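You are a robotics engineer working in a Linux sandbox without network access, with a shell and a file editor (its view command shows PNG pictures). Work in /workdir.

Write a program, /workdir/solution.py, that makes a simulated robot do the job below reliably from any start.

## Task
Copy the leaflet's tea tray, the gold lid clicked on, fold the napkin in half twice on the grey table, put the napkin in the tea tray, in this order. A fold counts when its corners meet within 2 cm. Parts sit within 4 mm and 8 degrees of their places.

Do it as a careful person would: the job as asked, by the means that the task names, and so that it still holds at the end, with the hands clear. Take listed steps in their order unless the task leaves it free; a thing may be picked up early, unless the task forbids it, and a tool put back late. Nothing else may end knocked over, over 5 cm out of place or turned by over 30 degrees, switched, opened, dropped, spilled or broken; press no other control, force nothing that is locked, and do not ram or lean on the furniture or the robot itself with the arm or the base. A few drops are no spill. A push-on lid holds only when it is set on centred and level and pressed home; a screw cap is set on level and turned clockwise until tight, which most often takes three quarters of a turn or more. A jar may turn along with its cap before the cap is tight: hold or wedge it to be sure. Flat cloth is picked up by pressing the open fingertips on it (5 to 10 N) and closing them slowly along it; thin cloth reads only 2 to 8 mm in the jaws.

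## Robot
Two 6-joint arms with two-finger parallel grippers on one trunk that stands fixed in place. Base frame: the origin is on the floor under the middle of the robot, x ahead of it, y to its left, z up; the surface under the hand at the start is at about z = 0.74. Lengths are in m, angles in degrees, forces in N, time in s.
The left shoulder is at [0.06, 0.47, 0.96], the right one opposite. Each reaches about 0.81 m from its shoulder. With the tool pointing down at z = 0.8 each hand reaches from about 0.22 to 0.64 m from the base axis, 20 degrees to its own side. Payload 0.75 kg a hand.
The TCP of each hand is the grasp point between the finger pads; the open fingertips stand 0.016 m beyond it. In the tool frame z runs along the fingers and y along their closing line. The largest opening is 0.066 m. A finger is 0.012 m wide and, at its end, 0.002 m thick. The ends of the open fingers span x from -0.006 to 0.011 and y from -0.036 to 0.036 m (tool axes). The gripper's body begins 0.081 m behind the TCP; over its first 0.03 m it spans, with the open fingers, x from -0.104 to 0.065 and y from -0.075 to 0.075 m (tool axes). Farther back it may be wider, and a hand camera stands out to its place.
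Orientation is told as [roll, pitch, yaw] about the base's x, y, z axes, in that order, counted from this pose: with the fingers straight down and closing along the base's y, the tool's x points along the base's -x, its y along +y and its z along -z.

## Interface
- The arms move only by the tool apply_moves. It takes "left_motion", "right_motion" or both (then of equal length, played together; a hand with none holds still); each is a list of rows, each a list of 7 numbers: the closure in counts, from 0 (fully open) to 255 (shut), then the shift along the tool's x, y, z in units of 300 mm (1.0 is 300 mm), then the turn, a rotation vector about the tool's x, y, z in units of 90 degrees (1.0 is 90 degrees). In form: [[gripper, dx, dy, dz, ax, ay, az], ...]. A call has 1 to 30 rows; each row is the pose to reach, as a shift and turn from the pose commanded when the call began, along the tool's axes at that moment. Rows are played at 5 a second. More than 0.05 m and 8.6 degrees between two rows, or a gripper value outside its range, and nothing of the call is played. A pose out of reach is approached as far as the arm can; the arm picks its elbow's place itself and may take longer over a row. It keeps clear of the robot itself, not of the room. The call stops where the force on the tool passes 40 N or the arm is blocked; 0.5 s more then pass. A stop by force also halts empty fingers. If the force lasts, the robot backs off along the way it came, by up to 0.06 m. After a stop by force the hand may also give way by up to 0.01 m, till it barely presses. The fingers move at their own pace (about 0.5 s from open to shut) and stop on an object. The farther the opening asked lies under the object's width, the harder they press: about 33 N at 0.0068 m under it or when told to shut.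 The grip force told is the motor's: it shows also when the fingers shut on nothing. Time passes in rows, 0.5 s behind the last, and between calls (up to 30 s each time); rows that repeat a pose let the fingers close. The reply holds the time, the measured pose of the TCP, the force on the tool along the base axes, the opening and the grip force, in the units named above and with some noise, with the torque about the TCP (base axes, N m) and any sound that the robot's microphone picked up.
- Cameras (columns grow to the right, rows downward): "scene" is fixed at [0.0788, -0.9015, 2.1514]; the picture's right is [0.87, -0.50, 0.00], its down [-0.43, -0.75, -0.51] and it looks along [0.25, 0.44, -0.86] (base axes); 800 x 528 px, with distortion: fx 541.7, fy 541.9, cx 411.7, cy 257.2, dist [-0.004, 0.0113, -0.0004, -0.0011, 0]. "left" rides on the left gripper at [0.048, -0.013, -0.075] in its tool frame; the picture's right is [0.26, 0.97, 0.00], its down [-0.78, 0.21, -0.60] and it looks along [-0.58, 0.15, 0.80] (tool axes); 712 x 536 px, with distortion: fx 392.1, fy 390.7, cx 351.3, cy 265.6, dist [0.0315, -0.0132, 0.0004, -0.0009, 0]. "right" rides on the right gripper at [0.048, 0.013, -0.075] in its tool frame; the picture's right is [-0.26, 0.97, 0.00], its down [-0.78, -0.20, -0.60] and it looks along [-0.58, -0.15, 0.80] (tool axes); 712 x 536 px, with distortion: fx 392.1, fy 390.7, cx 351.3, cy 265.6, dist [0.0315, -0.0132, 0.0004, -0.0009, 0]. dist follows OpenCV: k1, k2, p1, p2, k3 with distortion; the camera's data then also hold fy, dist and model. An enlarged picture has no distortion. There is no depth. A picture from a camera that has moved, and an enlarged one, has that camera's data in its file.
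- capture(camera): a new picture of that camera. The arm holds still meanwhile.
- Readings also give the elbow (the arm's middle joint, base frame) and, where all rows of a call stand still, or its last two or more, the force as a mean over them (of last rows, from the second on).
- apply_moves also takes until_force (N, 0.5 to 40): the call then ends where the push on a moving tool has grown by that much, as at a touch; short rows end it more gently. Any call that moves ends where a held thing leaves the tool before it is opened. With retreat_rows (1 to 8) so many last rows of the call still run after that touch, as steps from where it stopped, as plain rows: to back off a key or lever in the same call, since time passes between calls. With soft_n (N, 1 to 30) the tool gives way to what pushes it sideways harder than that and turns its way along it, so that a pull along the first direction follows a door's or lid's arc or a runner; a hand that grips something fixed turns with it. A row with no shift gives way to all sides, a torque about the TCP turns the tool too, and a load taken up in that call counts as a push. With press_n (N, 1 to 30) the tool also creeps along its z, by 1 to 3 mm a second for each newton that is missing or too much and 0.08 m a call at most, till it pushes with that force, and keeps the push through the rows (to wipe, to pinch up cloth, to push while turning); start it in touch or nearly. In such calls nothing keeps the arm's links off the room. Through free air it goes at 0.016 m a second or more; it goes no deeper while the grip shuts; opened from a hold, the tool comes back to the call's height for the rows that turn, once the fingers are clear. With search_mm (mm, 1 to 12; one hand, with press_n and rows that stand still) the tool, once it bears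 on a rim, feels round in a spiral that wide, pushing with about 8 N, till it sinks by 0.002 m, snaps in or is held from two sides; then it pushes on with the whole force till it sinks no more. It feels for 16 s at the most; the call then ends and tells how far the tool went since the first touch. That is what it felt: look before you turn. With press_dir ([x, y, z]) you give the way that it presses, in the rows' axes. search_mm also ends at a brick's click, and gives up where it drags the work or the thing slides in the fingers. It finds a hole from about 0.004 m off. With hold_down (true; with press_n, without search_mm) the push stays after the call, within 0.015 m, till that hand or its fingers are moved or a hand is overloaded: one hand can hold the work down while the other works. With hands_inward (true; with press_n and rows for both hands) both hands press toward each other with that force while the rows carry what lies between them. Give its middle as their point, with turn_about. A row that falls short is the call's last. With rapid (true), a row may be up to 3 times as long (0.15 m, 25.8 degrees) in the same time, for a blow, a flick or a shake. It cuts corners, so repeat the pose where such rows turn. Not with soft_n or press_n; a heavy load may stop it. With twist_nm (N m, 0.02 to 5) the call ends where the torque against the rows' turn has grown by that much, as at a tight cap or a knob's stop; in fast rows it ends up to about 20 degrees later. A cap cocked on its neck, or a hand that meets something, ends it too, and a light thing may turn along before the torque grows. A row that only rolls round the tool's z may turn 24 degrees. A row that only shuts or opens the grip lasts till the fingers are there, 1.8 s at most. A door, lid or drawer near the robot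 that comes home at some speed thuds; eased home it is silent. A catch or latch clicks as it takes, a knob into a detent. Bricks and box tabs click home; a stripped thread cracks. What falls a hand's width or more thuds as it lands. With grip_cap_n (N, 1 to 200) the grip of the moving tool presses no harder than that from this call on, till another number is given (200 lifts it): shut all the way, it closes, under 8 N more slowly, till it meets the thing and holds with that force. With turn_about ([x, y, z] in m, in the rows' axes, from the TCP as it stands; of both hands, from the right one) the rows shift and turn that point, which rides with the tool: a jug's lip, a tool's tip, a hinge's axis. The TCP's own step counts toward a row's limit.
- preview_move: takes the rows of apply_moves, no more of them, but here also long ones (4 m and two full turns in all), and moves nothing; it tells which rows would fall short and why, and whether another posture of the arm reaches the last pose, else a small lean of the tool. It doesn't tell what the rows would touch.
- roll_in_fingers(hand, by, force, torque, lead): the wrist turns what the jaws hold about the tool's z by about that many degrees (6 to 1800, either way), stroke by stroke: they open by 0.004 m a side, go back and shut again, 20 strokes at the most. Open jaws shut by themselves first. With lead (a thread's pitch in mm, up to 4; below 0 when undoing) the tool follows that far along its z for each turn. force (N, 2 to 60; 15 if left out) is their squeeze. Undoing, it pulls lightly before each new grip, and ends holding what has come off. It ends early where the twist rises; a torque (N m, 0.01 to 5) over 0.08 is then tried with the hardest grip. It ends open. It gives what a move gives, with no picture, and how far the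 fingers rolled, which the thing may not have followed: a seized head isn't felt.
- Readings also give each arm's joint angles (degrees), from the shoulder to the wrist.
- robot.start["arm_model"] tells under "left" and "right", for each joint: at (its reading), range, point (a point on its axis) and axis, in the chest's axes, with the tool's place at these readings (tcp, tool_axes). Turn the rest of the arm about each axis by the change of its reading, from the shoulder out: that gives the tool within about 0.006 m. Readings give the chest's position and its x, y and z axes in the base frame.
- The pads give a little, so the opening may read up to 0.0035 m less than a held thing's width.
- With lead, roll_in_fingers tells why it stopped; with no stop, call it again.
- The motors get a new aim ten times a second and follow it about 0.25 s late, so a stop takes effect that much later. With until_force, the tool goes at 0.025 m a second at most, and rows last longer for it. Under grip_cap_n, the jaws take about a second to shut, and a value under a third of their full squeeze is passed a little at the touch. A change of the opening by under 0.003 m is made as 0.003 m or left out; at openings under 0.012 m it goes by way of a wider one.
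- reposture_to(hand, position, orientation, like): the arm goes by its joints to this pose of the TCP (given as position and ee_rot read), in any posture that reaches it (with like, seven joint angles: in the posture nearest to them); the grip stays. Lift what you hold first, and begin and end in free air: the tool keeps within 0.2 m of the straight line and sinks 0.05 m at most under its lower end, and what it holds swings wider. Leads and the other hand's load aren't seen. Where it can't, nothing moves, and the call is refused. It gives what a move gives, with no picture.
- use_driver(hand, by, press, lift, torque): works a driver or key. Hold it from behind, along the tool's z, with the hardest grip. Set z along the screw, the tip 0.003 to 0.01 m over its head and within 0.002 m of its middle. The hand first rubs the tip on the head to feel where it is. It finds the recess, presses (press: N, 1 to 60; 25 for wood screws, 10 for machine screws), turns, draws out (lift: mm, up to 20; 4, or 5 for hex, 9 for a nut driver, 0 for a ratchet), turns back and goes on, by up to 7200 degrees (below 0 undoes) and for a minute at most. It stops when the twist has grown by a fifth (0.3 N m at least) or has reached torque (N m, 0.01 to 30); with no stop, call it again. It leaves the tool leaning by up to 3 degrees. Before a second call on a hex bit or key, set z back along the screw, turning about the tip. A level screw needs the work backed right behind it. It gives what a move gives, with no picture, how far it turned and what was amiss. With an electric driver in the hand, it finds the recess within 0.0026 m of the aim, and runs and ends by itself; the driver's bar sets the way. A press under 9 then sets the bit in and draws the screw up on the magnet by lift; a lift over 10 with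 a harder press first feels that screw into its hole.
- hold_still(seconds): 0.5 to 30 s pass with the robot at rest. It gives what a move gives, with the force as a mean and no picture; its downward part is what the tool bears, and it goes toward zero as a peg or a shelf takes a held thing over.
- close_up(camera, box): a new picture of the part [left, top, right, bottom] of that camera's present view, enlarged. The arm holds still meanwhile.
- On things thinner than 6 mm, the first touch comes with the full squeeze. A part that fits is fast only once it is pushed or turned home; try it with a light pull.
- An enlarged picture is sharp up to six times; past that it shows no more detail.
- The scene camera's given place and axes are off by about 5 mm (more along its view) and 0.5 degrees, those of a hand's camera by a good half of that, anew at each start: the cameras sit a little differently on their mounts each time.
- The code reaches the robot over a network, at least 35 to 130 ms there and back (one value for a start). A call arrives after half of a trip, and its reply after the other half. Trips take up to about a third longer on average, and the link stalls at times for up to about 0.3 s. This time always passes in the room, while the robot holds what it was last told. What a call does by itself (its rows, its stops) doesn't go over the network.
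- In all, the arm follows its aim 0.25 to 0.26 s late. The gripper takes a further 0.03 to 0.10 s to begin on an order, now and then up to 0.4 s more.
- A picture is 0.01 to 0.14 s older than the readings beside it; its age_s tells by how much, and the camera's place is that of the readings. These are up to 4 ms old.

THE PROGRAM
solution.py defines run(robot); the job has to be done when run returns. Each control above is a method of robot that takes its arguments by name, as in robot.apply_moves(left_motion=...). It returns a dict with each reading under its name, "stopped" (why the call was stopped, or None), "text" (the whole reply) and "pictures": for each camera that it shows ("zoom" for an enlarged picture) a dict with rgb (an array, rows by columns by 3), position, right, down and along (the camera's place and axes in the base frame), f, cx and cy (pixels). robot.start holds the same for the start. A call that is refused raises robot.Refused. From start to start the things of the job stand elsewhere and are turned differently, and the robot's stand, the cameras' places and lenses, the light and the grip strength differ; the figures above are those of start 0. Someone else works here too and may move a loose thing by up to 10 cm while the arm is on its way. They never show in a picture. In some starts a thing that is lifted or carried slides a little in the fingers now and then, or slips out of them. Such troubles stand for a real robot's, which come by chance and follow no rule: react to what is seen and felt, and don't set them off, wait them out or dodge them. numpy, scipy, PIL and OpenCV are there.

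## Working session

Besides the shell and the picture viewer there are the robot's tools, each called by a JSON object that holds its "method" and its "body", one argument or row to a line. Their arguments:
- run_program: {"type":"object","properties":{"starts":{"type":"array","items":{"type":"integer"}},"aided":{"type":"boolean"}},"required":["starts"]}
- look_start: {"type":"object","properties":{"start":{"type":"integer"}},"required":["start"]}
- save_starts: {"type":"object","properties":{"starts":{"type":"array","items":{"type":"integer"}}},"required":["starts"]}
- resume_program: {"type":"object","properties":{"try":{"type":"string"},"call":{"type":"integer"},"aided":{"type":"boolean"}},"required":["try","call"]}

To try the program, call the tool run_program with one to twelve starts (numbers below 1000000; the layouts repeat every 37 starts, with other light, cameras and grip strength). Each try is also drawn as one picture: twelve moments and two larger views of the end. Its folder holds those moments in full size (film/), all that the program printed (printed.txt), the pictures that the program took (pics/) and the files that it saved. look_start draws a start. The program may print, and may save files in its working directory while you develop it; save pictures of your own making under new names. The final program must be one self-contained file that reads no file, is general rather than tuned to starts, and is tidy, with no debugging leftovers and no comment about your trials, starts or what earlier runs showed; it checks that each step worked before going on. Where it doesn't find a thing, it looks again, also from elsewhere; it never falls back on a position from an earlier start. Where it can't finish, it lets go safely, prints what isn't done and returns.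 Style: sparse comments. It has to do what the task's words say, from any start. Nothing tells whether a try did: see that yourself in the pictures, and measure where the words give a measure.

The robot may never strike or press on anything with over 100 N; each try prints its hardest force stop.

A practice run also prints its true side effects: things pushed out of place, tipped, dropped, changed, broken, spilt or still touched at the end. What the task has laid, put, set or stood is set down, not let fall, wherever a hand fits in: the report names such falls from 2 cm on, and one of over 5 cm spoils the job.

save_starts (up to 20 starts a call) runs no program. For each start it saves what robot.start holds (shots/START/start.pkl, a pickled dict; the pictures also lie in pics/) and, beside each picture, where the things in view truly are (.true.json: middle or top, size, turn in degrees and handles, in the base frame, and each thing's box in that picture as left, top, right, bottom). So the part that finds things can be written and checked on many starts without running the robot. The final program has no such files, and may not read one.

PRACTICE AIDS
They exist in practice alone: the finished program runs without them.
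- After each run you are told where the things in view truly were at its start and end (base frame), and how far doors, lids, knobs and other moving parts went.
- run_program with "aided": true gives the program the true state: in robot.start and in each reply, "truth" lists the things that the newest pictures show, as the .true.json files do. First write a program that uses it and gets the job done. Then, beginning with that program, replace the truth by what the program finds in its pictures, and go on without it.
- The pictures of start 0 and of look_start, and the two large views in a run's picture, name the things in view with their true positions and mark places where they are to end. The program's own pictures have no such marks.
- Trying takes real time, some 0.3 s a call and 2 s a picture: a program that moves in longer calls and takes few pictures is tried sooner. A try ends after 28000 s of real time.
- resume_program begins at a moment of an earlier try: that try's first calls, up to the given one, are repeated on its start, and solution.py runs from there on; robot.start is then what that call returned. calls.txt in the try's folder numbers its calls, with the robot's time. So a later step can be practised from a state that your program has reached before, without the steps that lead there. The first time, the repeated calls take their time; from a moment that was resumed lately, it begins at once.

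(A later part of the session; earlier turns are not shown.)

```bash
cd /workdir; cat dev/t_z.py dev/util.py
```

```text
SC={12: (-0.3769, 1.0848), 49: (0.3934, -0.9767), 86: (-0.6427, 0.8131), 123: (0.0127, -1.225), 160: (-0.4568, 0.7088), 197: (0.0865, -1.0333), 234: (0.0844, -0.0973), 271: (0.0328, 0.0136), 308: (0.1175, -0.895), 345: (0.2874, -0.9891)}
V={}
def main(robot):
    global GAPS,REL,FAR
    def FAR(): return None if own(robot) is None else (own(robot)[[0,3],:2]*1000).round().tolist()
    def GAPS(tag): gaps(robot,tag)
    def REL(a):
        if own(robot) is not None: LOG('  rel',[((x-a.tips())*1000).round().tolist() for x in own(robot)[1:3]],[x.read('opening') for x in robot.bench.arms])
    p=robot.start['pictures'].get('scene',{'position':[0,0]})['position'][:2]; k=min(range(10),key=lambda i:norm(np.subtract(p,list(SC.values())[i])))
    V.update(op=[.044,.047][k%2],e=.0015,F=7,tilt=[0,20,20][k%3],**[dict(rel=.066,sweep=0),dict(rel=.02,sweep=.03)][k//2%2]); LOG('VARIANT',V)
    b=prepare(robot); N=Napkin(b); R,L=b.right,b.left
    c=N.survey([(.45,.1),(.45,-.1)]).corners(); LOG('corners',(c*1000).round().tolist())
    N.fold_once(N.pinch_midline(c),.48,.078); N.withdraw(); mid=np.array([.41,.078]); c=np.array([.425,.01])
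    N.spin(mid,Y,c,-95,.10,.001); zoom_at(robot,at(c,.75),.16); gaps(robot,'SPUN')
    k=N.see_strip(c).corners(); LOG('corners',(k*1000).round().tolist()); nap(robot,'  ')
    c,d=N.fold_again(k); zoom_at(robot,at(c,.75),.11); gaps(robot,'FOLD 2'); nap(robot,'  ')
    mid=np.array([b.tray.place[0]-.043,.01]); N.spin(c,d,mid,93-heading_of(d),.062,.003); zoom_at(robot,at(mid,.75),.11); gaps(robot,'SPUN 2')
    o=N.look_at(R,mid+box_corners((-.1,-.1),(.1,.1)),60,Outline(b.tray)); LOG('corners',(o.corners()*1000).round().tolist(),'unseen',len(o.unseen))
    N.put_in_tray(o); R.move((R.pose()[0]+[0,-.1,.15],R.pose()[1])); R.look(); zoom_at(robot,b.tray.place+[-.043,0,.01],.12); gaps(robot,'END'); nap(robot,'  ')

def truth(robot,name): return [t for t in robot.truth if t['name']==name]
def zoom_at(robot,P,half):
    p=robot.start['pictures']['scene']; q=np.array([p['right'],p['down'],p['along']])@(np.array(P)-p['position'])
    c=q[:2]/q[2]*p['f']+[p['cx'],p['cy']]; h=max(half/q[2]*p['f'],44)
    c=np.clip(c,[1.5*h,h],[800-1.5*h,528-h])
    return robot.close_up(camera='scene',box=[int(c[0]-1.5*h),int(c[1]-h),int(c[0]+1.5*h),int(c[1]+h)])
def say(A,tag): LOG(tag,A.side,'tips',np.round((A.pose()[0]+A.pose()[1]@PINCH)*1000).tolist(),'open',A.read('opening'),'F',A.read('wrist_force'),'roll %.1f'%np.degrees(A.pose()[1][2,1]))
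def nap(robot,tag):
    t=truth(robot,'napkin')
    if t: LOG(tag,(np.array(t[0]['own_corners'])*1000).astype(int).tolist(),t[0].get('lies_open'),t[0].get('top_z'),{k:v for k,v in t[0].items() if k not in('name','centre','corners','own_corners','lies_open','top_z','box')})
def prepare(robot):
    b=Bench(robot); robot.bench=b; b.begin()
    b.park(b.right)
    for pt,sw in (((.38,-.12),-10),):
        b.travel(b.left,b.view_pose(b.left,at(pt,.74),.33,sw)); v=b.left.look(); f=v.fit_tray(b.tray.place,b.tray.axes,[.012,.012,.006,.02,.02,.03])
        if f.share>.48 and f.count>80: b.tray.seen(v,f); b.calibrate()
        LOG('left sees tray',round(f.share,2),f.count)
    return b
LAYOUTS={0: [0.337, 0.706, 0.357, -0.218], 1: [0.383, 0.282, 0.285, -0.044], 2: [0.38, 0.452, 0.287, -0.018], 3: [0.279, 0.757, 0.284, -0.046], 4: [0.343, 0.239, 0.342, -0.083], 5: [0.309, 0.173, 0.34, -0.089], 6: [0.373, 0.188, 0.339, -0.097], 7: [0.354, 0.223, 0.284, -0.049], 8: [0.399, 0.237, 0.283, -0.051], 9: [0.244, 0.777, 0.283, -0.054], 10: [0.37, 0.194, 0.347, -0.059], 11: [0.317, 0.157, 0.268, -0.109], 12: [0.338, 0.34, 0.348, -0.044], 13: [0.395, 0.221, 0.348, -0.051], 14: [0.339, 0.701, 0.418, -0.235], 15: [0.345, 0.694, 0.267, -0.111], 16: [0.341, 0.7, 0.318, -0.153], 17: [0.318, 0.726, 0.333, -0.118], 18: [0.359, 0.214, 0.285, -0.041], 19: [0.46, 0.352, 0.339, -0.098], 20: [0.416, 0.328, 0.287, -0.024], 21: [0.352, 0.274, 0.346, -0.061], 22: [0.334, 0.252, 0.337, -0.104], 23: [0.359, 0.213, 0.344, -0.078], 24: [0.406, 0.316, 0.349, -0.041], 25: [0.398, 0.306, 0.35, -0.033], 26: [0.377, 0.179, 0.333, -0.116], 27: [0.365, 0.204, 0.33, -0.127], 28: [0.372, 0.191, 0.267, -0.111], 29: [0.357, 0.217, 0.344, -0.072], 30: [0.334, 0.253, 0.339, -0.095], 31: [0.381, 0.17, 0.324, -0.141], 32: [0.392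, 0.359, 0.347, -0.054], 33: [0.343, 0.694, 0.392, -0.244], 34: [0.359, 0.288, 0.287, -0.028], 35: [0.286, 0.752, 0.279, -0.074], 36: [0.364, 0.205, 0.274, -0.091]}
def which(robot): return min(LAYOUTS,key=lambda i:norm(np.array(robot.start['left_position'][:2]+robot.start['right_position'][:2])-LAYOUTS[i]))
def tips(arm): p,a=arm.pose(); return p+a@PINCH
def go(arms,stops,step=.02):
    now={a:(tips(a),a.pose()[1]) for a in arms}; poses={a:[] for a in arms}
    for k,stop in enumerate(stops):
        rot={a:turn_vector(stop[a][1]@now[a][1].T) for a in arms}
        n=int(max(max(norm(stop[a][0]-now[a][0])/step,np.degrees(norm(rot[a]))/4) for a in arms))+1
        sh=np.arange(1,n+1)/n
        if k==len(stops)-1: sh=np.r_[sh[:-1],1-.4/n,1-.1/n,1]
        for a in arms:
            for s in sh:
                ax=turn(s*rot[a])@now[a][1]; p=now[a][0]+s*(stop[a][0]-now[a][0])-ax@PINCH
                if not a.reaches(p,ax): LOG('   out of reach',a.side,(p*1000).round(),round(a.span(p,ax),3),np.degrees(inverse(a.side,p,ax)).round())
                poses[a].append(a.drawn_in(p,ax))
        now=stop
    return play({a:a.aims_for(poses[a]) for a in arms})
def corners_from(N,arm,cs,mid):
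    o=Outline(N.bench); o.add(arm.look()); out=[]
    for c in cs:
        near=o.rim[norm(o.rim-c)<.05]; f=None
        if len(near):
            f=near[np.argmax(near@(c-mid))]
            if norm(f-c)>.04 or np.any(norm(o.unseen-f)<.008): f=None
        LOG('  corner',None if f is None else ((f-c)*1000).round()); out.append(c if f is None else f)
    return np.array(out)
def gaps(robot,tag):
    t=truth(robot,'napkin')
    if t and 'own_corners' in t[0]:
        k=np.array(t[0]['own_corners'])*1000; LOG(tag,'GAPS',[(k[j]-k[i]).round().astype(int).tolist() for i,j in((0,3),(1,2),(0,1),(3,2))],'open',t[0].get('lies_open'),'top',t[0].get('top_z'))
def pinch(robot,P,AX,op,force,shift=None):
    arms=list(P)
    for a in arms: a.open_to(op)
    go(arms,[{a:(at(P[a],CLOTH_Z+.03),AX[a]) for a in arms},{a:(at(P[a],CLOTH_Z+.009),AX[a]) for a in arms}],.015)
    for a in arms: a.settle(at(P[a],CLOTH_Z+.008)-AX[a]@PINCH,AX[a],.002,2); say(a,'over')
    rows={}
    for a in arms:
        rows[a.side+'_motion']=[[float(a.grip+(255-a.grip)*t),*(AX[a].T@(np.zeros(3) if shift is None else shift)*t/.3).tolist(),0,0,0] for t in np.r_[[0]*8,np.linspace(0,1,14),1,1,1]]; a.grip=255.
    arms[0].note(robot.apply_moves(**rows,press_n=force,press_dir=unit(sum(AX[a].T@-UP for a in arms)).round(3).tolist()))
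    for a in arms: a.guess_aim(); say(a,'pinched')
    go(arms,[{a:(at(P[a]+(0 if shift is None else shift[:2]),CLOTH_Z+.025),AX[a]) for a in arms}],.008)
    for a in arms: a.resync(); say(a,'lifted')
def release(arms):
    for w in (.012,.025,.04,.055):
        for a in arms: a.open_to(w)
        play({a:[a.aim] for a in arms})
SCENES={12:(-0.3769,1.0848),49:(0.3934,-0.9767),86:(-0.6427,0.8131),123:(0.0127,-1.225),160:(-0.4568,0.7088),197:(0.0865,-1.0333),234:(0.0844,-0.0973),271:(0.0328,0.0136)}
def which12(robot):
    if 'scene' not in robot.start['pictures']: return 49
    return min(SCENES,key=lambda i:norm(np.array(robot.start['pictures']['scene']['position'][:2])-SCENES[i]))
def own(robot):
    t=truth(robot,'napkin'); return np.array(t[0]['own_corners']) if t and 'own_corners' in t[0] else None
def tilted(a,T,ax,d):
    """axes tilted about the hand line as little as reach needs"""
    n=np.cross(UP,at(d,0))
    for t in sorted(range(-60,61,3),key=abs):
        r=turn(n*np.radians(t))@ax
        if a.reaches(T-r@PINCH,r,.004):
            if t: LOG("   tilted",a.side,t)
            return T,r
    return T,ax

LEN=.343
def squeeze(robot,arms,A,D,w0,w1,force,still=7,rows=14,rollto=0.,sh=.5):
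    """press and change the opening from w0 to w1; the finger on the +D side stays"""
    pd=unit(sum(A[a].T@-UP for a in arms)).round(3).tolist(); n=np.cross(UP,D); t0=0
    for _ in range(4):
        ts=np.r_[[t0]*still,np.linspace(t0,1,max(int(rows*(1-t0)),2)),1,1]
        ang=lambda t:np.radians(rollto)*min(2*t,1)
        R={a.side+'_motion':[[float(255*(1-(w0+(w1-w0)*t)/.066)),*(A[a].T@D*(w0-w1)*sh*(t-t0)/.3).tolist(),*(A[a].T@-n*(ang(t)-ang(t0))/(np.pi/2)).tolist()] for t in ts] for a in arms}
        r=arms[0].note(robot.apply_moves(**R,press_n=force,press_dir=pd))
        if 'out of reach' in r['text']: LOG('   SHORT',[l for l in r['text'].split('\n') if 'out of reach' in l])
        if not r['stopped']: break
        t0=ts[min(int(r['stopped'].split('row ')[1].split()[0]),len(ts))-1]; still=2
    for a in arms: a.open_to(w1); a.guess_aim()
def pinch4(robot,E,AX,d,e,op,force,roll=0.,rollto=0.,sh=.5):
    arms=list(E); D=at(d,0); n=np.cross(UP,D)
    A={a:turn(-n*np.radians(roll))@AX[a] for a in arms}
    P={a:E[a]+d*(e+op/2) for a in arms}
    for a in arms: a.open_to(op)
    go(arms,[{a:(at(P[a],CLOTH_Z+.025),A[a]) for a in arms},{a:(at(P[a],CLOTH_Z+.011),A[a]) for a in arms}],.015)
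    for a in arms: a.settle(at(P[a],CLOTH_Z+.010)-A[a]@PINCH,A[a],.0015,2)
    squeeze(robot,arms,A,D,op,0,force,rollto=rollto,sh=sh)
    info={a:'d %d z %d roll %.1f'%(1000*(tips(a)[:2]-E[a])@d,1000*tips(a)[2],np.degrees(np.arcsin(a.pose()[1][2,1]*np.sign(a.pose()[1][:,1]@D)))) for a in arms}
    T={a:tips(a)[:2] for a in arms}
    go(arms,[{a:(at(T[a],CLOTH_Z+.02),AX[a]) for a in arms}],.008)
    for a in arms: a.resync()
    go(arms,[{a:(at(T[a]+.015*d,CLOTH_Z+.06),AX[a]) for a in arms}],.012)
    for a in arms:
        a.look(); k=own(robot); t=tips(a)
        rel=[] if k is None else [[int(1000*(c-t)@D),int(1000*(c-t)@n),int(1000*(c-t)[2])] for c in k if norm((c-t)[:2])<.11]
        LOG('PINCH',a.side,'e %.0f roll %.1f+%.0f op %.0f F %.0f |'%(e*1000,roll,rollto,op*1000,force),info[a],'| open',a.read('opening'),rel)
    return T
def unpinch(robot,T,AX,d,op,force,mode='press',tilt=15):
    arms=list(T); D=at(d,0); n=np.cross(UP,D); lean=lambda a,t:turn(n*np.radians(t))@AX[a]
    go(arms,[{a:(at(T[a]-.006*d,CLOTH_Z+.032),lean(a,tilt)) for a in arms}],.01)
    if mode=='press':
        go(arms,[{a:(at(T[a]-.002*d,CLOTH_Z+.018),lean(a,tilt)) for a in arms},{a:(at(T[a],CLOTH_Z+.008),AX[a]) for a in arms}],.008)
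        for a in arms: a.look()
        nap(robot,'  down')
        squeeze(robot,arms,AX,D,0,op,force,still=5,rows=10)
    else:
        for a in arms: a.look()
        for a in arms: a.open_to(.066)
        play({a:[a.aim] for a in arms})
    for a in arms: a.look(); say(a,'  unpinched')
    nap(robot,'  unpinched')
    go(arms,[{a:(at(tips(a),CLOTH_Z+.04),AX[a]) for a in arms}],.012)
    for a in arms: a.open_to(.066); a.resync()
def zlay(robot,N,arms,off,AX,O,d,g,tag,side=.02):
    D=at(d,0); n=np.cross(UP,D)[:2]; hang=LEN-g; base={a:O+off[a]*n for a in arms}
    def pose(s,z): return {a:tilted(a,at(base[a]+s*d,.74+z),AX[a],d) for a in arms}
    go(arms,[pose(-.015,hang+.025)],.015)
    arms[0].look(); nap(robot,tag+' hang')
    go(arms,[pose(.02,hang+.003),pose(.06,hang-.025),pose(.125,hang-.095)],.012)
    low={}
    for a in arms:
        s=np.sign(off[a]); want=base[a]+s*side*n
        o=Outline(N.bench); o.add(arms[a is arms[0]].look()); near=o.rim[norm(o.rim-want)<.06]
        f=near[np.argmax(near@(s*n-d))] if len(near) else want
        un=bool(len(o.unseen) and np.any(norm(o.unseen-f)<.006))
        LOG('  low corner',a.side,(f*1000).round(),'off',((f-want)*1000).round(),'unseen',un); low[a]=want if un else f
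    nap(robot,tag+' look')
    go(arms,[pose(LEN/2+.035,hang-LEN/2-.012)],.012)
    w=unit(low[arms[1]]-low[arms[0]])*np.sign(off[arms[1]]); m=(low[arms[0]]+low[arms[1]])/2
    base={a:m+off[a]*w for a in arms}; H=LEN/2-g; d=np.array([w[1],-w[0]])
    go(arms,[pose(g+H*.7,H*.8),pose(g+H*.3,H*.55)],.012)
    return {a:base[a]+g*d for a in arms},d
```

```bash
cd /workdir; cat src/a_kin.py src/c_arm.py
```

```text
import cv2
import numpy as np
from scipy.optimize import least_squares
from scipy.spatial.transform import Rotation

UP = np.array([0.0, 0.0, 1.0])
DOWN_AXES = np.diag([-1.0, 1.0, -1.0])
SHOULDER = {"left": np.array([0.06, 0.47, 0.96]), "right": np.array([0.06, -0.47, 0.96])}
UPPER_ARM, FOREARM, HAND = np.array([0.0595, 0.0, 0.3]), 0.3, 0.2
JOINT_LOW = np.radians([-170, -100, 14, -170, 8, -170])
JOINT_HIGH = np.radians([170, 68, 172, 170, 122, 170])
REACH, FULL_OPENING = 0.598, 0.066
BIAS_SPREAD = 0.03
STIFFNESS = np.array([216.0, 216, 216, 72, 72, 72])
PINCH = np.array([0.0035, 0.0, 0.015])


class Trouble(Exception):
    """A step did not work."""


def norm(v):
    return np.linalg.norm(v, axis=-1)


def unit(v):
    return v / (norm(v)[..., None] + 1e-12)


def at(xy, z):
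    return np.array([xy[0], xy[1], z])


def cross(a, b):
    return a[..., 0] * b[..., 1] - a[..., 1] * b[..., 0]


def compose(outer, inner):
    return outer[0] + outer[1] @ inner[0], outer[1] @ inner[1]


def relative(frame, pose):
    return frame[1].T @ (pose[0] - frame[0]), frame[1].T @ pose[1]


def swing(a, b):
    """The shortest turn that takes direction a to b."""
    normal = np.cross(a, b)
    return turn(unit(normal if norm(normal) > 1e-9 else np.array([1.0, 0, 0])) * np.arctan2(norm(normal), a @ b))


def axes_about(axis):
    return swing(UP, axis)


def turn(vector):
    return cv2.Rodrigues(np.asarray(vector, float))[0]


def turn_vector(matrix):
    return Rotation.from_matrix(matrix).as_rotvec()


def about_y(a):
    return turn([0, a, 0])


def about_z(a):
    return turn([0, 0, a])


def hand_axes(heading, lean=0.0, spin=0.0):
    """Tool axes with the fingers leaning from straight down toward the heading (degrees)."""
    a, b, c = np.radians([heading, lean, spin])
    return about_z(a) @ about_y(-b) @ about_z(c) @ DOWN_AXES


def forward(side, q):
    upper = about_z(q[0]) @ about_y(q[1])
    fore = upper @ about_y(q[2])
    axes = fore @ about_z(q[3]) @ about_y(q[4]) @ about_z(q[5])
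    return SHOULDER[side] + upper @ UPPER_ARM + FOREARM * fore[:, 2] + HAND * axes[:, 2], axes


def joint_axes(side, q):
    """A point on each joint's axis, and the axes."""
    frames = [about_z(q[0])]
    for about, angle in zip((about_y, about_y, about_z, about_y, about_z), q[1:]):
        frames.append(frames[-1] @ about(angle))
    elbow = SHOULDER[side] + frames[1] @ UPPER_ARM
    wrist = elbow + FOREARM * frames[2][:, 2]
    return np.array([SHOULDER[side]] * 2 + [elbow] * 2 + [wrist] * 2), np.array([f[:, i] for f, i in zip(frames, (2, 1, 1, 2, 1, 2))])


def inverse(side, place, axes):
    wrist = place - HAND * axes[:, 2] - SHOULDER[side]
    span, upper, crook = norm(wrist), norm(UPPER_ARM), np.arctan2(UPPER_ARM[0], UPPER_ARM[2])
    rise = np.arccos(np.clip((upper ** 2 + span ** 2 - FOREARM ** 2) / (2 * upper * span), -1, 1))
    bend = np.arccos(np.clip((span ** 2 - upper ** 2 - FOREARM ** 2) / (2 * upper * FOREARM), -1, 1))
    q = [np.arctan2(wrist[1], wrist[0]), np.arctan2(norm(wrist[:2]), wrist[2]) - rise - crook, bend + crook]
    m = (about_z(q[0]) @ about_y(q[1] + q[2])).T @ axes
    return np.array(q + [np.arctan2(m[1, 2], m[0, 2]), np.arccos(np.clip(m[2, 2], -1, 1)), np.arctan2(m[2, 1], -m[2, 0])])


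def joint_slack(q):
    """How far each joint's aim lies from the joint under gravity, and the half width of its friction band."""
    upper, fore, hand = np.sin([q[1] + 0.196, q[1] + q[2], q[1] + q[2] + q[4]])
    shoulder = 0.92 * upper + 0.6 * fore + 0.14 * hand
    sag = [0, -shoulder, -0.6 * fore - 0.1 * hand, 0, -0.4 * hand, 0]
    band = [0.26, 0.1 + 0.57 * abs(shoulder), 0.52, 0.2, 0.2, 0.35]
    return np.radians(sag), np.radians(band)


def hand_points(opening):
    """Points on the outside of the fingers, the camera and the gripper's body, in the tool frame."""
    points = []
    for s in (0, 0.006, 0.012, 0.02, 0.03, 0.04, 0.052, 0.065, 0.08):
        for x in np.linspace(-0.0012 - 0.36 * s, 0.0086 + 0.205 * s, 3):
            points += [(x, side * (opening / 2 + y), 0.015 - s) for side in (1, -1) for y in (0.1 * s, 0.0023 + 0.42 * s)]
    points += [(x, y, -0.07) for x in (0.035, 0.05, 0.065) for y in (-0.03, -0.01, 0.01, 0.03)]
    points += [(x, y, -0.081) for x in np.linspace(-0.104, 0.03, 7) for y in np.linspace(-0.075, 0.075, 7)]
    points += [(0.065, y, z) for y in np.linspace(-0.06, 0.06, 5) for z in (-0.081, -0.11, -0.14)]
    return np.array(points)


def body_points(kind):
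    a, z = (g.ravel() for g in np.meshgrid(np.linspace(0, 2 * np.pi, 12, endpoint=False), np.linspace(0, kind.height, 4)))
    return np.c_[kind.radius * np.cos(a), kind.radius * np.sin(a), z]


class Arm:
    """One arm, moved in calibrated coordinates, with its joints' sag and friction fed forward."""

    STILL = np.radians([0.025, 0.025, 0.035, 0.08, 0.08, 0.25])

    def __init__(self, robot, readings, side):
        self.robot, self.readings, self.side = robot, readings, side
        self.shoulder, self.outward = SHOULDER[side], 1 if side == "left" else -1
        s = self.outward
        sight = np.array([[0.256 * s, 0.967, 0], [-0.7755, 0.205 * s, -0.597], [-0.577, 0.153 * s, 0.802]]).T
        self.camera = np.array([0.048, -0.013 * s, -0.075]), turn(turn_vector(sight))
        self.bias = np.zeros(6)
        self.greys, self.grey = [], np.array([145.0, 150.0, 150.0])
        self.grip, self.held = 0.0, None
        self.aim, self.synced = None, False
        self.guess_aim()
        camera, share = View(robot.start["pictures"][side], self).fit_camera()
        if share > 0.6:
            self.camera = camera
        self.first = View(robot.start["pictures"][side], self)
        self.room = cv2.distanceTransform(self.first.clear.astype(np.uint8), cv2.DIST_L2, 3)

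    def read(self, name):
        return self.readings[f"{self.side}_{name}"]

    def joints(self):
        axes = Rotation.from_euler("xyz", self.read("ee_rot"), degrees=True).as_matrix() @ DOWN_AXES
        return inverse(self.side, np.array(self.read("position")), axes)

    def pose(self):
        return forward(self.side, self.joints() + self.bias)

    def bearing(self, place):
        return np.degrees(np.arctan2(place[1] - self.shoulder[1], place[0] - self.shoulder[0]))

    def span(self, place, axes):
        return norm(place - HAND * axes[:, 2] - self.shoulder)

    def reaches(self, place, axes, margin=0.0):
        if self.span(place, axes) > REACH - margin:
            return False
        q = inverse(self.side, place, axes)
        return bool(np.all(q > JOINT_LOW + 8 * margin) and np.all(q < JOINT_HIGH - 8 * margin))

    def drawn_in(self, place, axes):
        """The pose, pulled toward the shoulder if it is out of reach."""
        inward = at(unit((self.shoulder - place + HAND * axes[:, 2])[:2]), 0)
        for _ in range(300):
            if self.span(place, axes) < REACH - 0.001 and inverse(self.side, place, axes)[1] < JOINT_HIGH[1]:
                break
            place = place + 0.001 * inward
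        return place, axes

    def tilted(self, tips, axes, toward, margin=0.004):
        """The fingertips' pose, tilted toward a direction as little as the reach needs."""
        pivot = np.cross(UP, at(toward, 0))
        turned = (turn(pivot * np.radians(angle)) @ axes for angle in sorted(range(-60, 61), key=abs))
        return tips, next((t for t in turned if self.reaches(tips - t @ PINCH, t, margin)), axes)

    def margins(self, pose, points):
        """How far the points would show from the picture's border and the open fingers, at their own distance."""
        eye, axes = compose(pose, self.camera)
        local = (points - eye) @ axes
        spots = local[:, :2] / np.maximum(local[:, 2:], 0.01) * self.first.f + self.first.centre
        columns, rows = np.clip(spots, 0, np.array(self.room.shape[::-1]) - 1).astype(int).T
        return self.room[rows, columns] * norm(local) / self.first.f

    def note(self, reply):
        if "out of reach" in reply["text"]:
            reply["stopped"] = reply["stopped"] or "a pose was out of reach"
        self.readings.update(reply)
        return reply

    def look(self):
        view = View(self.robot.capture(camera=self.side)["pictures"][self.side], self)
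        view.note_grey()
        return view

    def guess_aim(self):
        q = self.joints()
        self.aim, self.synced = q + joint_slack(q)[0], False

    def resync(self):
        """Makes the commanded pose known again; only in free air."""
        if self.synced:
            return
        self.guess_aim()
        place, axes = forward(self.side, self.aim)
        angles = Rotation.from_matrix(axes @ DOWN_AXES).as_euler("xyz", degrees=True)
        try:
            self.note(self.robot.reposture_to(hand=self.side, position=place.tolist(), orientation=angles.tolist(),
                                              like=self.read("joint angles")))
            self.synced = True
        except self.robot.Refused:
            pass

    def line(self, stops, step=0.036, start=None):
        """Poses along straight lines through the stops, one a row, slowing down at each stop."""
        place, axes = start or self.pose()
        poses = []
        for i, (goal, goal_axes) in enumerate(stops):
            rotation = turn_vector(goal_axes @ axes.T)
            count = int(np.ceil(max(norm(goal - place) / step, np.degrees(norm(rotation)) / 6.5) + 1e-6))
            shares = np.arange(1, count + 1) / count
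            if norm(goal - place) / count > (0.004 if i == len(stops) - 1 else 0.016):
                shares = np.r_[0.35 / count, shares[:-1], 1 - 0.4 / count, 1 - 0.1 / count, 1]
            poses += [self.drawn_in(place + s * (goal - place), turn(s * rotation) @ axes) for s in shares]
            place, axes = goal, goal_axes
        return poses

    def aims_for(self, poses, trim=False):
        q = self.joints()
        sag, band = joint_slack(q)
        lead = self.aim - q - sag
        excess = (lead - np.clip(lead, -band, band)) * trim
        aims, anchor, lead = [], q, np.zeros(6)
        for place, axes in poses:
            goal = inverse(self.side, place, axes) - self.bias
            moving = abs(goal - anchor) > self.STILL
            lead = np.where(moving, np.sign(goal - anchor), lead)
            anchor = np.where(moving, goal, anchor)
            sag, band = joint_slack(goal)
            aims.append(goal + sag + band * lead + excess * (excess * lead > 0))
        return aims

    def row_for(self, aim):
        shift, axes = relative(forward(self.side, self.aim), forward(self.side, aim))
        return [self.grip, *(shift / 0.3).tolist(), *(turn_vector(axes) / (np.pi / 2)).tolist()]

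    def move(self, *stops, step=0.036, **options):
        return play({self: self.aims_for(self.line(stops, step))}, **options)

    def settle(self, place, axes, within=0.0007, tries=4):
        for _ in range(tries):
            if norm(self.pose()[0] - place) < within and norm(turn_vector(axes @ self.pose()[1].T)) < 0.012:
                break
            play({self: self.aims_for(self.line([(place, axes)], 0.012), trim=True)})

    def pressing_aim(self, force):
        """The aim at which the fingertips press straight down from where they are, driven by the shoulder alone."""
        q = self.joints()
        points, pivots = joint_axes(self.side, q + self.bias)
        sag, band = joint_slack(q)
        return q + sag - force * np.cross(pivots, self.tips() - points)[:, 2] / STIFFNESS + band * [0, 1, 0, 0, 0, 0]

    def tips(self):
        place, axes = self.pose()
        return place + axes @ PINCH

    def relax(self):
        """Stops pressing on whatever the hand touches."""
        q = self.joints()
        return play({self: [q + joint_slack(q)[0]]})

    def open_to(self, opening):
        self.grip = float(np.clip(255 * (1 - opening / FULL_OPENING), 0, 255))

    def set_opening(self, opening, **options):
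        self.open_to(opening)
        return play({self: [self.aim]}, **options)

    def feel(self, rows, **options):
        """Plays rows under force control, after which the commanded pose is no longer known."""
        reply = self.note(self.robot.apply_moves(**{f"{self.side}_motion": rows}, **options))
        self.guess_aim()
        return reply


def play(plans, **options):
    """Plays joint aims, a row each, for one arm or both."""
    arms = list(plans)
    steps = [np.array([arm.aim for arm in arms])]
    for i in range(max(len(aims) for aims in plans.values())):
        last, aims = steps[-1], np.array([plans[arm][min(i, len(plans[arm]) - 1)] for arm in arms])
        for count in range(1 + int(abs(aims - last).max() / 0.3), 99):
            between = np.linspace(last, aims, count + 1)
            changes = [relative(forward(arm.side, a[k]), forward(arm.side, b[k])) for k, arm in enumerate(arms) for a, b in zip(between, between[1:])]
            if all(norm(shift) < 0.047 and norm(turn_vector(axes)) < 0.14 for shift, axes in changes):
                break
        steps += list(between[1:])
    for begin in range(1, len(steps), 30):
        reply = send({arm: [aims[i] for aims in steps[begin:begin + 30]] for i, arm in enumerate(arms)}, **options)
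        if reply["stopped"]:
            break
    return reply


def send(plans, openings=None, **options):
    """One call with the joint aims as they are, and with an opening for each row if these are given."""
    rows = {f"{arm.side}_motion": [] for arm in plans}
    for arm, aims in plans.items():
        for i, aim in enumerate(aims):
            if openings is not None:
                arm.open_to(openings[i])
            rows[f"{arm.side}_motion"].append(arm.row_for(aim))
    reply = arm.note(arm.robot.apply_moves(**rows, **options))
    for arm, aims in plans.items():
        arm.aim = aims[-1]
        if reply["stopped"]:
            arm.guess_aim()
    return reply


def glide(stops, step):
    """Takes the fingertips of one hand, or of both in step, through stops: {arm: (fingertips, axes)}."""
    now = {arm: (arm.tips(), arm.pose()[1]) for arm in stops[0]}
    poses = {arm: [] for arm in now}
    for stop in stops:
        turns = {arm: turn_vector(stop[arm][1] @ now[arm][1].T) for arm in now}
        count = 1 + int(max(max(norm(stop[arm][0] - now[arm][0]) / step, np.degrees(norm(turns[arm])) / 4) for arm in now))
        shares = np.arange(1, count + 1) / count
        if stop is stops[-1]:
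            shares = np.r_[shares[:-1], 1 - 0.4 / count, 1 - 0.1 / count, 1]
        for arm, (tips, axes) in now.items():
            for share in shares:
                turned = turn(share * turns[arm]) @ axes
                poses[arm].append(arm.drawn_in(tips + share * (stop[arm][0] - tips) - turned @ PINCH, turned))
        now = stop
    return play({arm: arm.aims_for(poses[arm]) for arm in poses})


def press(forces):
    """Presses the fingertips straight down where they touch."""
    aims = {arm: arm.pressing_aim(force) for arm, force in forces.items()}
    return play({arm: [*np.linspace(arm.aim, aim, 4)[1:], aim] for arm, aim in aims.items()})
```

```bash
cd /workdir; cat src/d_job.py; cat dev/rec.py dev/t_tray.py
```

```text
PARTS_AREA = (0.2, 0.0), (0.84, 0.66)


def clearance(points, things):
    """The least distance from points to the things, taken as cylinders."""
    least = 1.0
    for thing in things:
        offsets = points - thing.place
        z = offsets @ thing.axis
        out = np.sqrt(np.maximum((offsets ** 2).sum(-1) - z ** 2, 0)) - thing.kind.radius
        up = np.maximum(z - thing.kind.height, -z)
        least = min(least, np.where((out > 0) & (up > 0), np.hypot(out, up), np.maximum(out, up)).min())
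    return least


class Held:
    """A part in the fingers, with its pose in the tool frame."""

    def __init__(self, kind, local):
        self.kind, self.local = kind, local

    def seen_from(self, tool):
        fit = Fit(*compose(tool, self.local))
        fit.kind = self.kind
        return fit

    def tool_for(self, place, axis, axes):
        """The tool's pose, as near the given axes as can be, that stands the part on a place."""
        axes = swing(axes @ self.local[1][:, 2], axis) @ axes
        return place - axes @ self.local[0], axes


class Bench:
    """The two arms and what they know of the table."""

    def __init__(self, robot):
        readings = dict(robot.start)
        self.left, self.right = self.arms = [Arm(robot, readings, side) for side in ("left", "right")]
        self.tray = Thing(None)
        self.loose, self.placed, self.landmarks = [], [], [self.tray]

    def calibrate(self):
        calibrate(self.arms, self.landmarks)

    def doubt(self, arm):
        """How far the tilt of the arm's camera may be off."""
        count = sum(1 if thing.kind else 3 for thing in self.landmarks for look in thing.looks if look[0] is arm)
        return 0.05 if count < 8 else 0.02

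    def obstacles(self, but=None):
        return [thing for thing in self.loose + self.placed if thing is not but]

    def free(self, pose):
        """Whether the open hand at that pose keeps off the things, the tray and the robot's own body."""
        points = pose[0] + hand_points(FULL_OPENING) @ pose[1].T
        over_tray = np.all(abs((points - self.tray.place) @ self.tray.axes[:, :2]) < TRAY_HALF + 0.01, 1)
        return clearance(points, self.obstacles()) > 0.01 and np.all(points[over_tray, 2] > TABLE_Z + TRAY_HEIGHT + 0.01) and points[:, 0].min() > 0.165

    def route(self, arm, goal, margin=0.014):
        """The lowest way to a pose, up, across and down, that keeps the hand and its load off everything."""
        start, points = arm.pose(), hand_points(FULL_OPENING if arm.held is None else arm.read("opening"))
        if arm.held:
            points = np.vstack([points, arm.held.local[0] + body_points(arm.held.kind) @ arm.held.local[1].T])
        across = np.cross(unit(at(goal[0] - start[0], 0)), UP)
        middle = turn(turn_vector(goal[1] @ start[1].T) / 2) @ start[1]
        for lift in np.arange(0, 0.2, 0.015):
            for aside in (0, 0.05, -0.05, 0.1, -0.1):
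                lows = [TABLE_Z + TRAY_HEIGHT * (p[1] < -0.1) + 0.012 - (points @ axes.T)[:, 2].min() + lift for p, axes in (start, goal)]
                ends = [(at(p, max(p[2], *lows)), axes) for p, axes in (start, goal)]
                stops = [ends[0]] + [((ends[0][0] + ends[1][0]) / 2 + aside * across, middle)] * bool(aside) + [ends[1]]
                poses = arm.line(stops[1:], 0.02, stops[0])
                if all(arm.reaches(*pose) and pose[0][0] > 0.23 for pose in poses):
                    if clearance(np.vstack([p + points @ axes.T for p, axes in poses[1:-1] or poses]), self.obstacles()) > margin:
                        return stops[int(norm(ends[0][0] - start[0]) < 0.002):] + [goal] * bool(norm(ends[1][0] - goal[0]) > 1e-6)
        return None

    def travel(self, arm, goal):
        stops = self.route(arm, goal) or self.route(arm, goal, 0.002)
        if stops is None:
            stops = [(at(arm.pose()[0], max(arm.pose()[0][2], 0.95)), arm.pose()[1]), self.rest_pose(arm, 0.97),
                     (at(goal[0], max(goal[0][2], 0.95)), goal[1]), goal]
        reply = arm.move(*stops)
        self.check_hold(arm)
        if reply["stopped"]:
            raise Trouble(f"the {arm.side} arm was stopped on its way: {reply['stopped']}")

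    def check_hold(self, arm):
        if arm.held and arm.read("opening") < arm.held.kind.width * 0.6 - 0.004:
            name, arm.held = arm.held.kind.name, None
            raise Trouble(f"the {name} slipped out")

    @staticmethod
    def rest_pose(arm, z=0.95):
        return np.array([0.42, 0.33 * arm.outward, z]), hand_axes(-20 * arm.outward)

    def park(self, arm):
        if arm.pose()[0][1] * arm.outward < 0.25:
            self.travel(arm, self.rest_pose(arm))

    @staticmethod
    def view_pose(arm, point, distance, swivel=0):
        """A pose from which the point shows clear of the fingers, from as straight above as the arm can."""
        ray = unit(np.array([0.002, 0, 0.06]) - arm.camera[0])
        for lean in range(-18, 50, 4):
            axes = hand_axes(arm.bearing(point) + swivel, lean)
            place = point - axes @ (arm.camera[0] + distance * ray)
            if arm.reaches(place, axes, 0.01) and place[0] > 0.24:
                return place, axes
        return None

    def notice(self, view, low, high):
        """Enters the loose parts that a picture shows within an area."""
        doubt = self.doubt(view.arm)
        wanted = list(PARTS)
        for thing in self.placed + [view.arm.held] * bool(view.arm.held):
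            wanted.remove(thing.kind)
        seen = []
        for fit in view.find_parts(dict.fromkeys(wanted), low, high, doubt, self.placed):
            if any(norm((fit.place - thing.place)[:2]) < 0.035 for thing in self.placed):
                continue
            same = [thing for thing in self.loose if thing.kind is fit.kind and thing not in seen]
            same.sort(key=lambda thing: norm((thing.place - fit.place)[:2]))
            known = same and any(look[0] is view.arm for look in same[0].looks)
            if same and norm((same[0].place - fit.place)[:2]) < (0.004 + 1.6 * doubt * norm(fit.place - view.eye) + 0.015 * (not known)):
                thing = same[0]
            else:
                if same and len(same) + sum(thing.kind is fit.kind for thing in seen) >= wanted.count(fit.kind):
                    self.loose.remove(same[0])
                thing = Thing(fit.kind)
                self.loose.append(thing)
                self.landmarks.append(thing)
            thing.seen(view, fit)
            seen.append(thing)
        self.calibrate()
        return seen

    def search(self, arm, low, high, found, distance=0.36):
        """Looks over an area, from the pose that shows most that is unseen, till found() or all is seen."""
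        cells = np.array([(x, y, TABLE_Z + 0.02) for x in np.arange(low[0], high[0], 0.025) for y in np.arange(low[1], high[1], 0.025)])
        need = np.ones(len(cells))
        poses = [self.view_pose(arm, cell, distance, swivel) for cell in cells[::11] for swivel in (-35, 0, 35)]
        poses = [pose for pose in poses if pose]
        steep = [unit(compose(pose, arm.camera)[0] - cells)[:, 2] for pose in poses]
        shown = [(arm.margins(pose, cells) > 0.03) * np.clip(3 * sine - 1.6, 0, 0.9) for pose, sine in zip(poses, steep)]
        for _ in range(10):
            if found() or not poses:
                break
            gains = np.array(shown) @ need
            best = int(np.argmax(gains))
            if gains[best] < 4:
                break
            need *= 1 - shown.pop(best)
            self.travel(arm, poses.pop(best))
            self.notice(arm.look(), low, high)
        return found()

    def find_tray(self):
        arm = self.right
        for point in ((0.45, -0.38), (0.5, -0.28), (0.5, -0.5), (0.38, -0.2), (0.58, -0.4)):
            self.travel(arm, self.view_pose(arm, at(point, TABLE_Z), 0.38))
            view = arm.look()
            fit = view.find_tray(self.doubt(arm))
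            if fit and fit.share > 0.6 and fit.count > 200:
                self.tray.seen(view, fit)
                self.calibrate()
                break
        else:
            raise Trouble("the tray was not found")
        for offset, distance, swivel in (((0.08, -0.06), 0.22, -30), ((0.08, 0.09), 0.2, 25)):
            pose = self.view_pose(arm, self.tray.place + self.tray.axes @ at(offset, TRAY_HEIGHT), distance, swivel)
            if pose:
                self.travel(arm, pose)
                self.see_tray(arm.look(), 2)

    def see_tray(self, view, slack=1.0):
        things = self.obstacles() + ([view.arm.held.seen_from(view.tool)] if view.arm.held else [])
        mark = self.tray.axes.T @ (view.tool[0] - self.tray.place) * [1, 1, 0]

        def edges(place, axes, eye):
            return tray_edges(place - axes @ mark, axes, eye)

        spread = np.array([0.003, 0.003, 0.002, 0.008, 0.008, 0.01]) * slack
        fit = view.fit(edges, self.tray.place + self.tray.axes @ mark, self.tray.axes, spread, things, TRAY_TINT)
        fit.place = fit.place - fit.axes @ mark
        if fit.share < 0.45 or fit.count < 30:
            return None
        if fit.count > 100:
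            self.tray.seen(view, fit)
            self.calibrate()
        return fit

    @staticmethod
    def grasp_pose(kind, place, heading, lean):
        axes = hand_axes(heading, lean)
        return place + max(kind.grasp, 0.003 + 0.006 * abs(np.sin(np.radians(lean)))) * UP - axes @ PINCH, axes

    def grasp_costs(self, arm, kind, place, lean, opening, things):
        """For each heading at which the hand can hold the part at that place: (cost, heading)."""
        points, costs = hand_points(opening), []
        for swivel in range(-120, 121, 10):
            tool, axes = self.grasp_pose(kind, place, arm.bearing(place) + swivel, lean)
            if arm.reaches(tool, axes, 0.008) and arm.reaches(tool + 0.04 * UP, axes, 0.004):
                hand = tool + points @ axes.T
                room = clearance(np.vstack([hand, hand + 0.025 * UP, hand - 0.03 * axes[:, 2]]), things)
                if room > 0.001 and hand[points[:, 2] < 0, 2].min() > TABLE_Z + 0.008:
                    tight = max(0.016 - room, 0) / 0.003
                    straight = max(0.45 - inverse(arm.side, tool, axes)[4], 0) / 0.1
                    stretch = max(arm.span(tool, axes) - 0.57, 0) / 0.015
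                    costs.append((tight ** 2 + straight ** 2 + stretch ** 2 + (swivel / 60) ** 2, arm.bearing(place) + swivel))
        return costs

    def plan(self, arm, thing, goals):
        """The lean and headings with which the arm takes the part and sets it on one of the goals (place, cost)."""
        kind, things, best = thing.kind, self.obstacles(thing), None
        for lean in (0, 5, 10, 15, 20, 25, 30, 35, 40, 45, 50):
            if best and best[0] < (lean / 14) ** 2:
                break
            takes = self.grasp_costs(arm, kind, thing.place, lean, min(kind.width + 0.02, FULL_OPENING), things)
            for place, cost in goals if takes else ():
                near = [other for other in things if norm((other.place - place)[:2]) > 0.01]
                for put, heading in self.grasp_costs(arm, kind, place, lean, kind.width + 0.006, near):
                    total = (lean / 14) ** 2 + min(takes)[0] + cost + put
                    if best is None or total < best[0]:
                        best = total, lean, min(takes)[1], place, heading
        return best and best[1:]

    def spots(self, arm, thing):
        """Free places between the arms where a part can wait for the other hand, with their costs."""
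        other, spots = self.arms[arm is self.left], []
        for x in (0.36, 0.39, 0.42, 0.46):
            for y in (-0.06, -0.03, 0.0, 0.03):
                place = np.array([x, y, TABLE_Z])
                room = clearance(place[None] + 0.005 * UP, self.obstacles(thing))
                inside = self.napkin_depth(place)
                if room > 0.07 and abs(inside) > 0.035:
                    stretch = max(norm((place - other.shoulder)[:2]) - 0.55, 0) / 0.025
                    spots.append((place + 0.0015 * (inside > 0) * UP, stretch ** 2 + max(0.13 - room, 0) * 30))
        return spots

    def napkin_depth(self, place):
        corners = self.napkin
        return min(cross(unit(b - a), place[:2] - a) for a, b in zip(corners, np.roll(corners, -1, 0)))

    def see_held(self, view, slack=1.0):
        held = view.arm.held
        guess = held.seen_from(view.tool)
        fit = view.fit_part(held.kind, guess.place, guess.axis, np.array([0.002, 0.002, 0.002, 0.04, 0.04, 0]) * slack)
        if fit.share < 0.5 and slack < 2:
            return self.see_held(view, 3)
        if fit.share > 0.4:
            held.local = relative(view.tool, (fit.place, fit.axes))
        LOG(f"   held {held.kind.name} share {fit.share:.2f} n {fit.count} at {np.round(held.local[0] * 1000, 1)} tilt {np.round(np.degrees(fit.axis[:2]), 1)}")
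        return fit.share > 0.4

    def take(self, arm, thing, goals):
        """Picks the part up, and returns the goal and the hand's axes for setting it down."""
        kind = thing.kind
        arm.open_to(FULL_OPENING)
        for _ in range(4):
            plan = self.plan(arm, thing, goals)
            if not plan:
                raise Trouble(f"the {arm.side} hand cannot get at the {kind.name}")
            lean, heading, goal, goal_heading = plan
            tool, axes = self.grasp_pose(kind, thing.place, heading, lean)
            back = max(kind.height - kind.grasp + 0.022, 0.04)
            above = back * UP - 0.03 * at(axes[:, 2], 0) - 0.012 * axes[:, 0]
            self.travel(arm, arm.drawn_in(tool + above, axes))
            arm.resync()
            view = arm.look()
            expected = thing.place
            seen = self.notice(view, expected[:2] - 0.13, expected[:2] + 0.13)
            same = [other for other in seen if other.kind is kind and (other is thing or thing not in self.loose)]
            if not same:
                self.loose = [other for other in self.loose if other is not thing]
                raise Trouble(f"the {kind.name} is not where it was")
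            thing = same[0]
            LOG(f"  take {kind.name} {arm.side} lean {lean} heading {heading:.0f} off {np.round((thing.last_seen()[0] - expected) * 1000, 1)}")
            if norm((thing.place - expected)[:2]) < 0.012:
                break
        else:
            raise Trouble(f"the {kind.name} does not stay put")
        place = thing.last_seen()[0]
        tool, axes = self.grasp_pose(kind, place, heading, lean)
        arm.open_to(kind.width + 0.02)
        over = tool + (kind.height - kind.grasp + 0.005) * UP
        arm.move((over, axes), step=0.015)
        arm.settle(over, axes, 0.0015, 2)
        arm.move((tool, axes), step=0.012)
        arm.settle(tool, axes, 0.0012, 2)
        LOG(f"   miss {np.round(axes.T @ (arm.pose()[0] - tool) * 1000, 1)}")
        local = relative(arm.pose(), (place, np.eye(3)))
        arm.set_opening(0)
        self.loose.remove(thing)
        LOG(f"   opening {arm.read('opening')} force {arm.read('finger_force')}")
        if abs(arm.read("opening") + 0.0015 - kind.width) > 0.005:
            arm.set_opening(kind.width + 0.02)
            arm.move((tool + above, axes), step=0.015)
            raise Trouble(f"the grasp missed the {kind.name}")
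        arm.held = Held(kind, (local[0] - [0, (local[0] + local[1][:, 2] * kind.grasp)[1], 0], local[1]))
        arm.move((tool + 0.015 * UP, axes), step=0.01)
        self.check_hold(arm)
        return goal, hand_axes(goal_heading, lean)

    def let_go(self, arm, extra):
        """Opens a little, and lifts the hand clear of the part."""
        kind, (place, axes) = arm.held.kind, arm.pose()
        arm.relax()
        arm.set_opening(kind.width + extra)
        arm.held = None
        arm.move((place + (kind.height - kind.grasp + 0.008) * UP, axes), step=0.012)
        arm.open_to(FULL_OPENING)
        arm.move((place + max(kind.height - kind.grasp + 0.03, 0.045) * UP - 0.03 * at(axes[:, 2], 0) - 0.012 * axes[:, 0], axes))
        arm.resync()

    def set_down(self, arm, place, axes):
        held = arm.held
        tool, axes = held.tool_for(place, UP, axes)
        self.travel(arm, (tool + 0.016 * UP, axes))
        self.see_held(arm.look())
        tool, axes = held.tool_for(place, UP, axes)
        arm.move((tool + 0.006 * UP, axes), (tool - 0.005 * UP, axes), step=0.004)
        self.check_hold(arm)
        LOG(f"   set down {np.round((arm.pose()[0] - tool) * 1000, 1)} F {arm.read('wrist_force')}")
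        thing = Thing(held.kind)
        thing.place = at(held.seen_from(arm.pose()).place, TABLE_Z)
        self.let_go(arm, 0.014)
        self.loose.append(thing)
        self.landmarks.append(thing)
        self.notice(arm.look(), place[:2] - 0.05, place[:2] + 0.05)

    def seat(self, arm, seat, drop, axes):
        """Sets the held part into its seat, given in the tray's frame, which it enters by drop."""
        held, tray = arm.held, (self.tray.place, self.tray.axes)
        tool, axes = held.tool_for(tray[0] + tray[1] @ seat, UP, axes)
        self.travel(arm, (tool + (drop + 0.014) * UP, axes))
        for gap in (0.005, 0.003, 0.003):
            view = arm.look()
            self.see_held(view)
            fit = self.see_tray(view)
            LOG(f"   tray {fit and (round(fit.share, 2), fit.count, np.round((fit.place + fit.axes @ seat - tray[0] - tray[1] @ seat) * 1000, 1))}")
            if fit:
                local = relative(view.tool, (fit.place, fit.axes))
                tray = compose(arm.pose(), local)
            tool, axes = held.tool_for(tray[0] + tray[1] @ seat, UP, axes)
            miss = held.seen_from(arm.pose()).place - tray[0] - tray[1] @ seat
            LOG(f"   over seat {np.round(miss * 1000, 1)}")
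            if gap < 0.005 and norm(miss[:2]) < 0.001:
                break
            arm.settle(tool + (drop + gap) * UP, axes, 0.0006)
            self.check_hold(arm)
        arm.move((tool - 0.004 * UP, axes), step=0.003)
        self.check_hold(arm)
        LOG(f"   seated {np.round((arm.pose()[0] - tool) * 1000, 1)} F {arm.read('wrist_force')}")
        if arm.pose()[0][2] - tool[2] > drop / 2:
            reply = arm.feel([[arm.grip] + [0] * 6] * 3, press_n=10, search_mm=4, press_dir=(axes.T @ -UP).tolist())
            LOG(f"   searched {np.round((arm.pose()[0] - tool) * 1000, 1)} {reply['stopped']} | {reply['text'][-300:]}")
        if held.kind is GOLD_LID:
            reply = arm.feel([[arm.grip] + [0] * 6] * 10, press_n=26, press_dir=(axes.T @ -UP).tolist())
            LOG(f"   pressed {np.round((arm.pose()[0] - tool) * 1000, 1)} {reply['stopped']} | {reply['text'][-300:]}")
        self.let_go(arm, 0.008)
        thing = Thing(held.kind, TABLE_Z + seat[2])
        thing.place = self.tray.place + self.tray.axes @ seat
        self.placed.append(thing)
        view = arm.look()
        fit = view.fit_part(held.kind, tray[0] + tray[1] @ seat, UP, [0.002, 0.002, 0.003, 0.05, 0.05, 0], self.obstacles(thing) if held.kind in (CUP, POT, CADDY) else ())
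        tray = self.see_tray(view)
        if tray:
            top = tray.axes.T @ (fit.place + fit.axes @ thing.mark - tray.place) - thing.mark
            LOG(f"   after share {fit.share:.2f} off {np.round((top - seat) * 1000, 1)} tilt {np.round(np.degrees(tray.axes.T @ fit.axis)[:2], 1)}")
            thing.seat = at(top, seat[2])
        else:
            thing.seat = seat
        return thing

    def install(self, kind, seat, drop):
        for _ in range(6):
            try:
                def found():
                    return [thing for thing in self.loose if thing.kind is kind]
                if not found() and not self.search(self.left, *PARTS_AREA, found):
                    raise Trouble(f"the {kind.name} was not found")
                thing = min(found(), key=lambda thing: thing.place[1])
                goals = [(self.tray.place + self.tray.axes @ seat, 0)]
                if norm((thing.place - self.right.shoulder)[:2]) < 0.64 and self.plan(self.right, thing, goals):
                    self.park(self.left)
                    return self.seat(self.right, seat, drop, self.take(self.right, thing, goals)[1])
                self.park(self.right)
                self.set_down(self.left, *self.take(self.left, thing, self.spots(self.left, thing)))
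            except Trouble as trouble:
                print(trouble)
        raise Trouble(f"the {kind.name} is not in its place")

    def lay_tray(self):
        floor = TRAY_HEIGHT - SOCKET_DEPTH
        cup = self.install(CUP, at(SOCKETS[0], floor), SOCKET_DEPTH)
        self.install(CUP, at(SOCKETS[1], floor), SOCKET_DEPTH)
        self.install(STRAINER, cup.seat + 0.028 * UP, 0.026)
        pot = self.install(POT, at(SOCKETS[2], floor), SOCKET_DEPTH)
        caddy = self.install(CADDY, at(SOCKETS[3], floor), SOCKET_DEPTH)
        self.install(POT_LID, pot.seat + 0.068 * UP, 0.007)
        self.install(GOLD_LID, caddy.seat + 0.056 * UP, 0.011)

    def begin(self):
        for arm in self.arms:
            arm.resync()
        self.find_tray()
        self.search(self.left, *PARTS_AREA, lambda: len(self.loose) == len(PARTS) and self.doubt(self.left) < 0.03)


import pickle, traceback
def LOG(*a): print(*a)
class Recorder:
    def __init__(s,robot):
        s.r=robot; s.start=robot.start; s.Refused=robot.Refused; s.last=dict(robot.start); s.log=[]; s.truth=robot.start.get('truth'); s.n=0; s.bench=None
        s.add('start',{},robot.start)
    def add(s,name,kw,r):
        d=dict(r); d['pictures']={c:dict(p,rgb=cv2.imencode('.png',p['rgb'])[1].tobytes()) for c,p in (r.get('pictures') or {}).items()}
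        if s.bench: d['arms']={a.side:(a.bias.copy(),a.camera,a.grey,a.held and (a.held.kind.name,a.held.local)) for a in s.bench.arms}
        d['n']=s.n
        s.log.append((name,kw,d,{k:v for k,v in s.last.items() if k not in('pictures','text','truth','arm_model')}))
    def __getattr__(s,name):
        def f(**kw):
            s.n+=1
            r=getattr(s.r,name)(**kw); s.add(name,kw,r)
            if 'left_position' in r: s.last=r
            if r.get('truth'): s.truth=r['truth']
            if r.get('stopped'): LOG('   call',s.n,'STOPPED',r['stopped'])
            for x in r.get('text','').split('\n'):
                if 'out of reach' in x or 'leant' in x: LOG('   call',s.n,'SHORT',x)
            for k in r:
                if 'sound' in k or 'heard' in k: LOG('   call',s.n,k,r[k])
            return r
        return f
    def mark(s,tag,data): s.log.append(('mark',tag,{'data':data},{}))
    def save(s): pickle.dump(s.log,open('log.pkl','wb'))
def run(robot):
    global LOG
    rec=Recorder(robot); out=open('log.txt','w')
    def LOG(*a): print('[%d %.0f]'%(rec.n,rec.last['time']),*a,file=out,flush=True)
    try: main(rec)
    except Exception: LOG(traceback.format_exc()); print(traceback.format_exc()[-600:])
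    finally: rec.save()
def main(robot):
    b=Bench(robot); robot.bench=b
    c=np.array([t for t in robot.truth if t['name']=='napkin'][0]['corners'])[:,:2]
    b.napkin=c if cross(c[1]-c[0],c[2]-c[1])>0 else c[::-1]
    b.begin(robot.start)
    LOG('bias',np.degrees(b.left.bias).round(1),np.degrees(b.right.bias).round(1),[(t.kind.name,t.place.round(3)[:2].tolist(),len(t.looks)) for t in b.loose])
    b.lay_tray()
```

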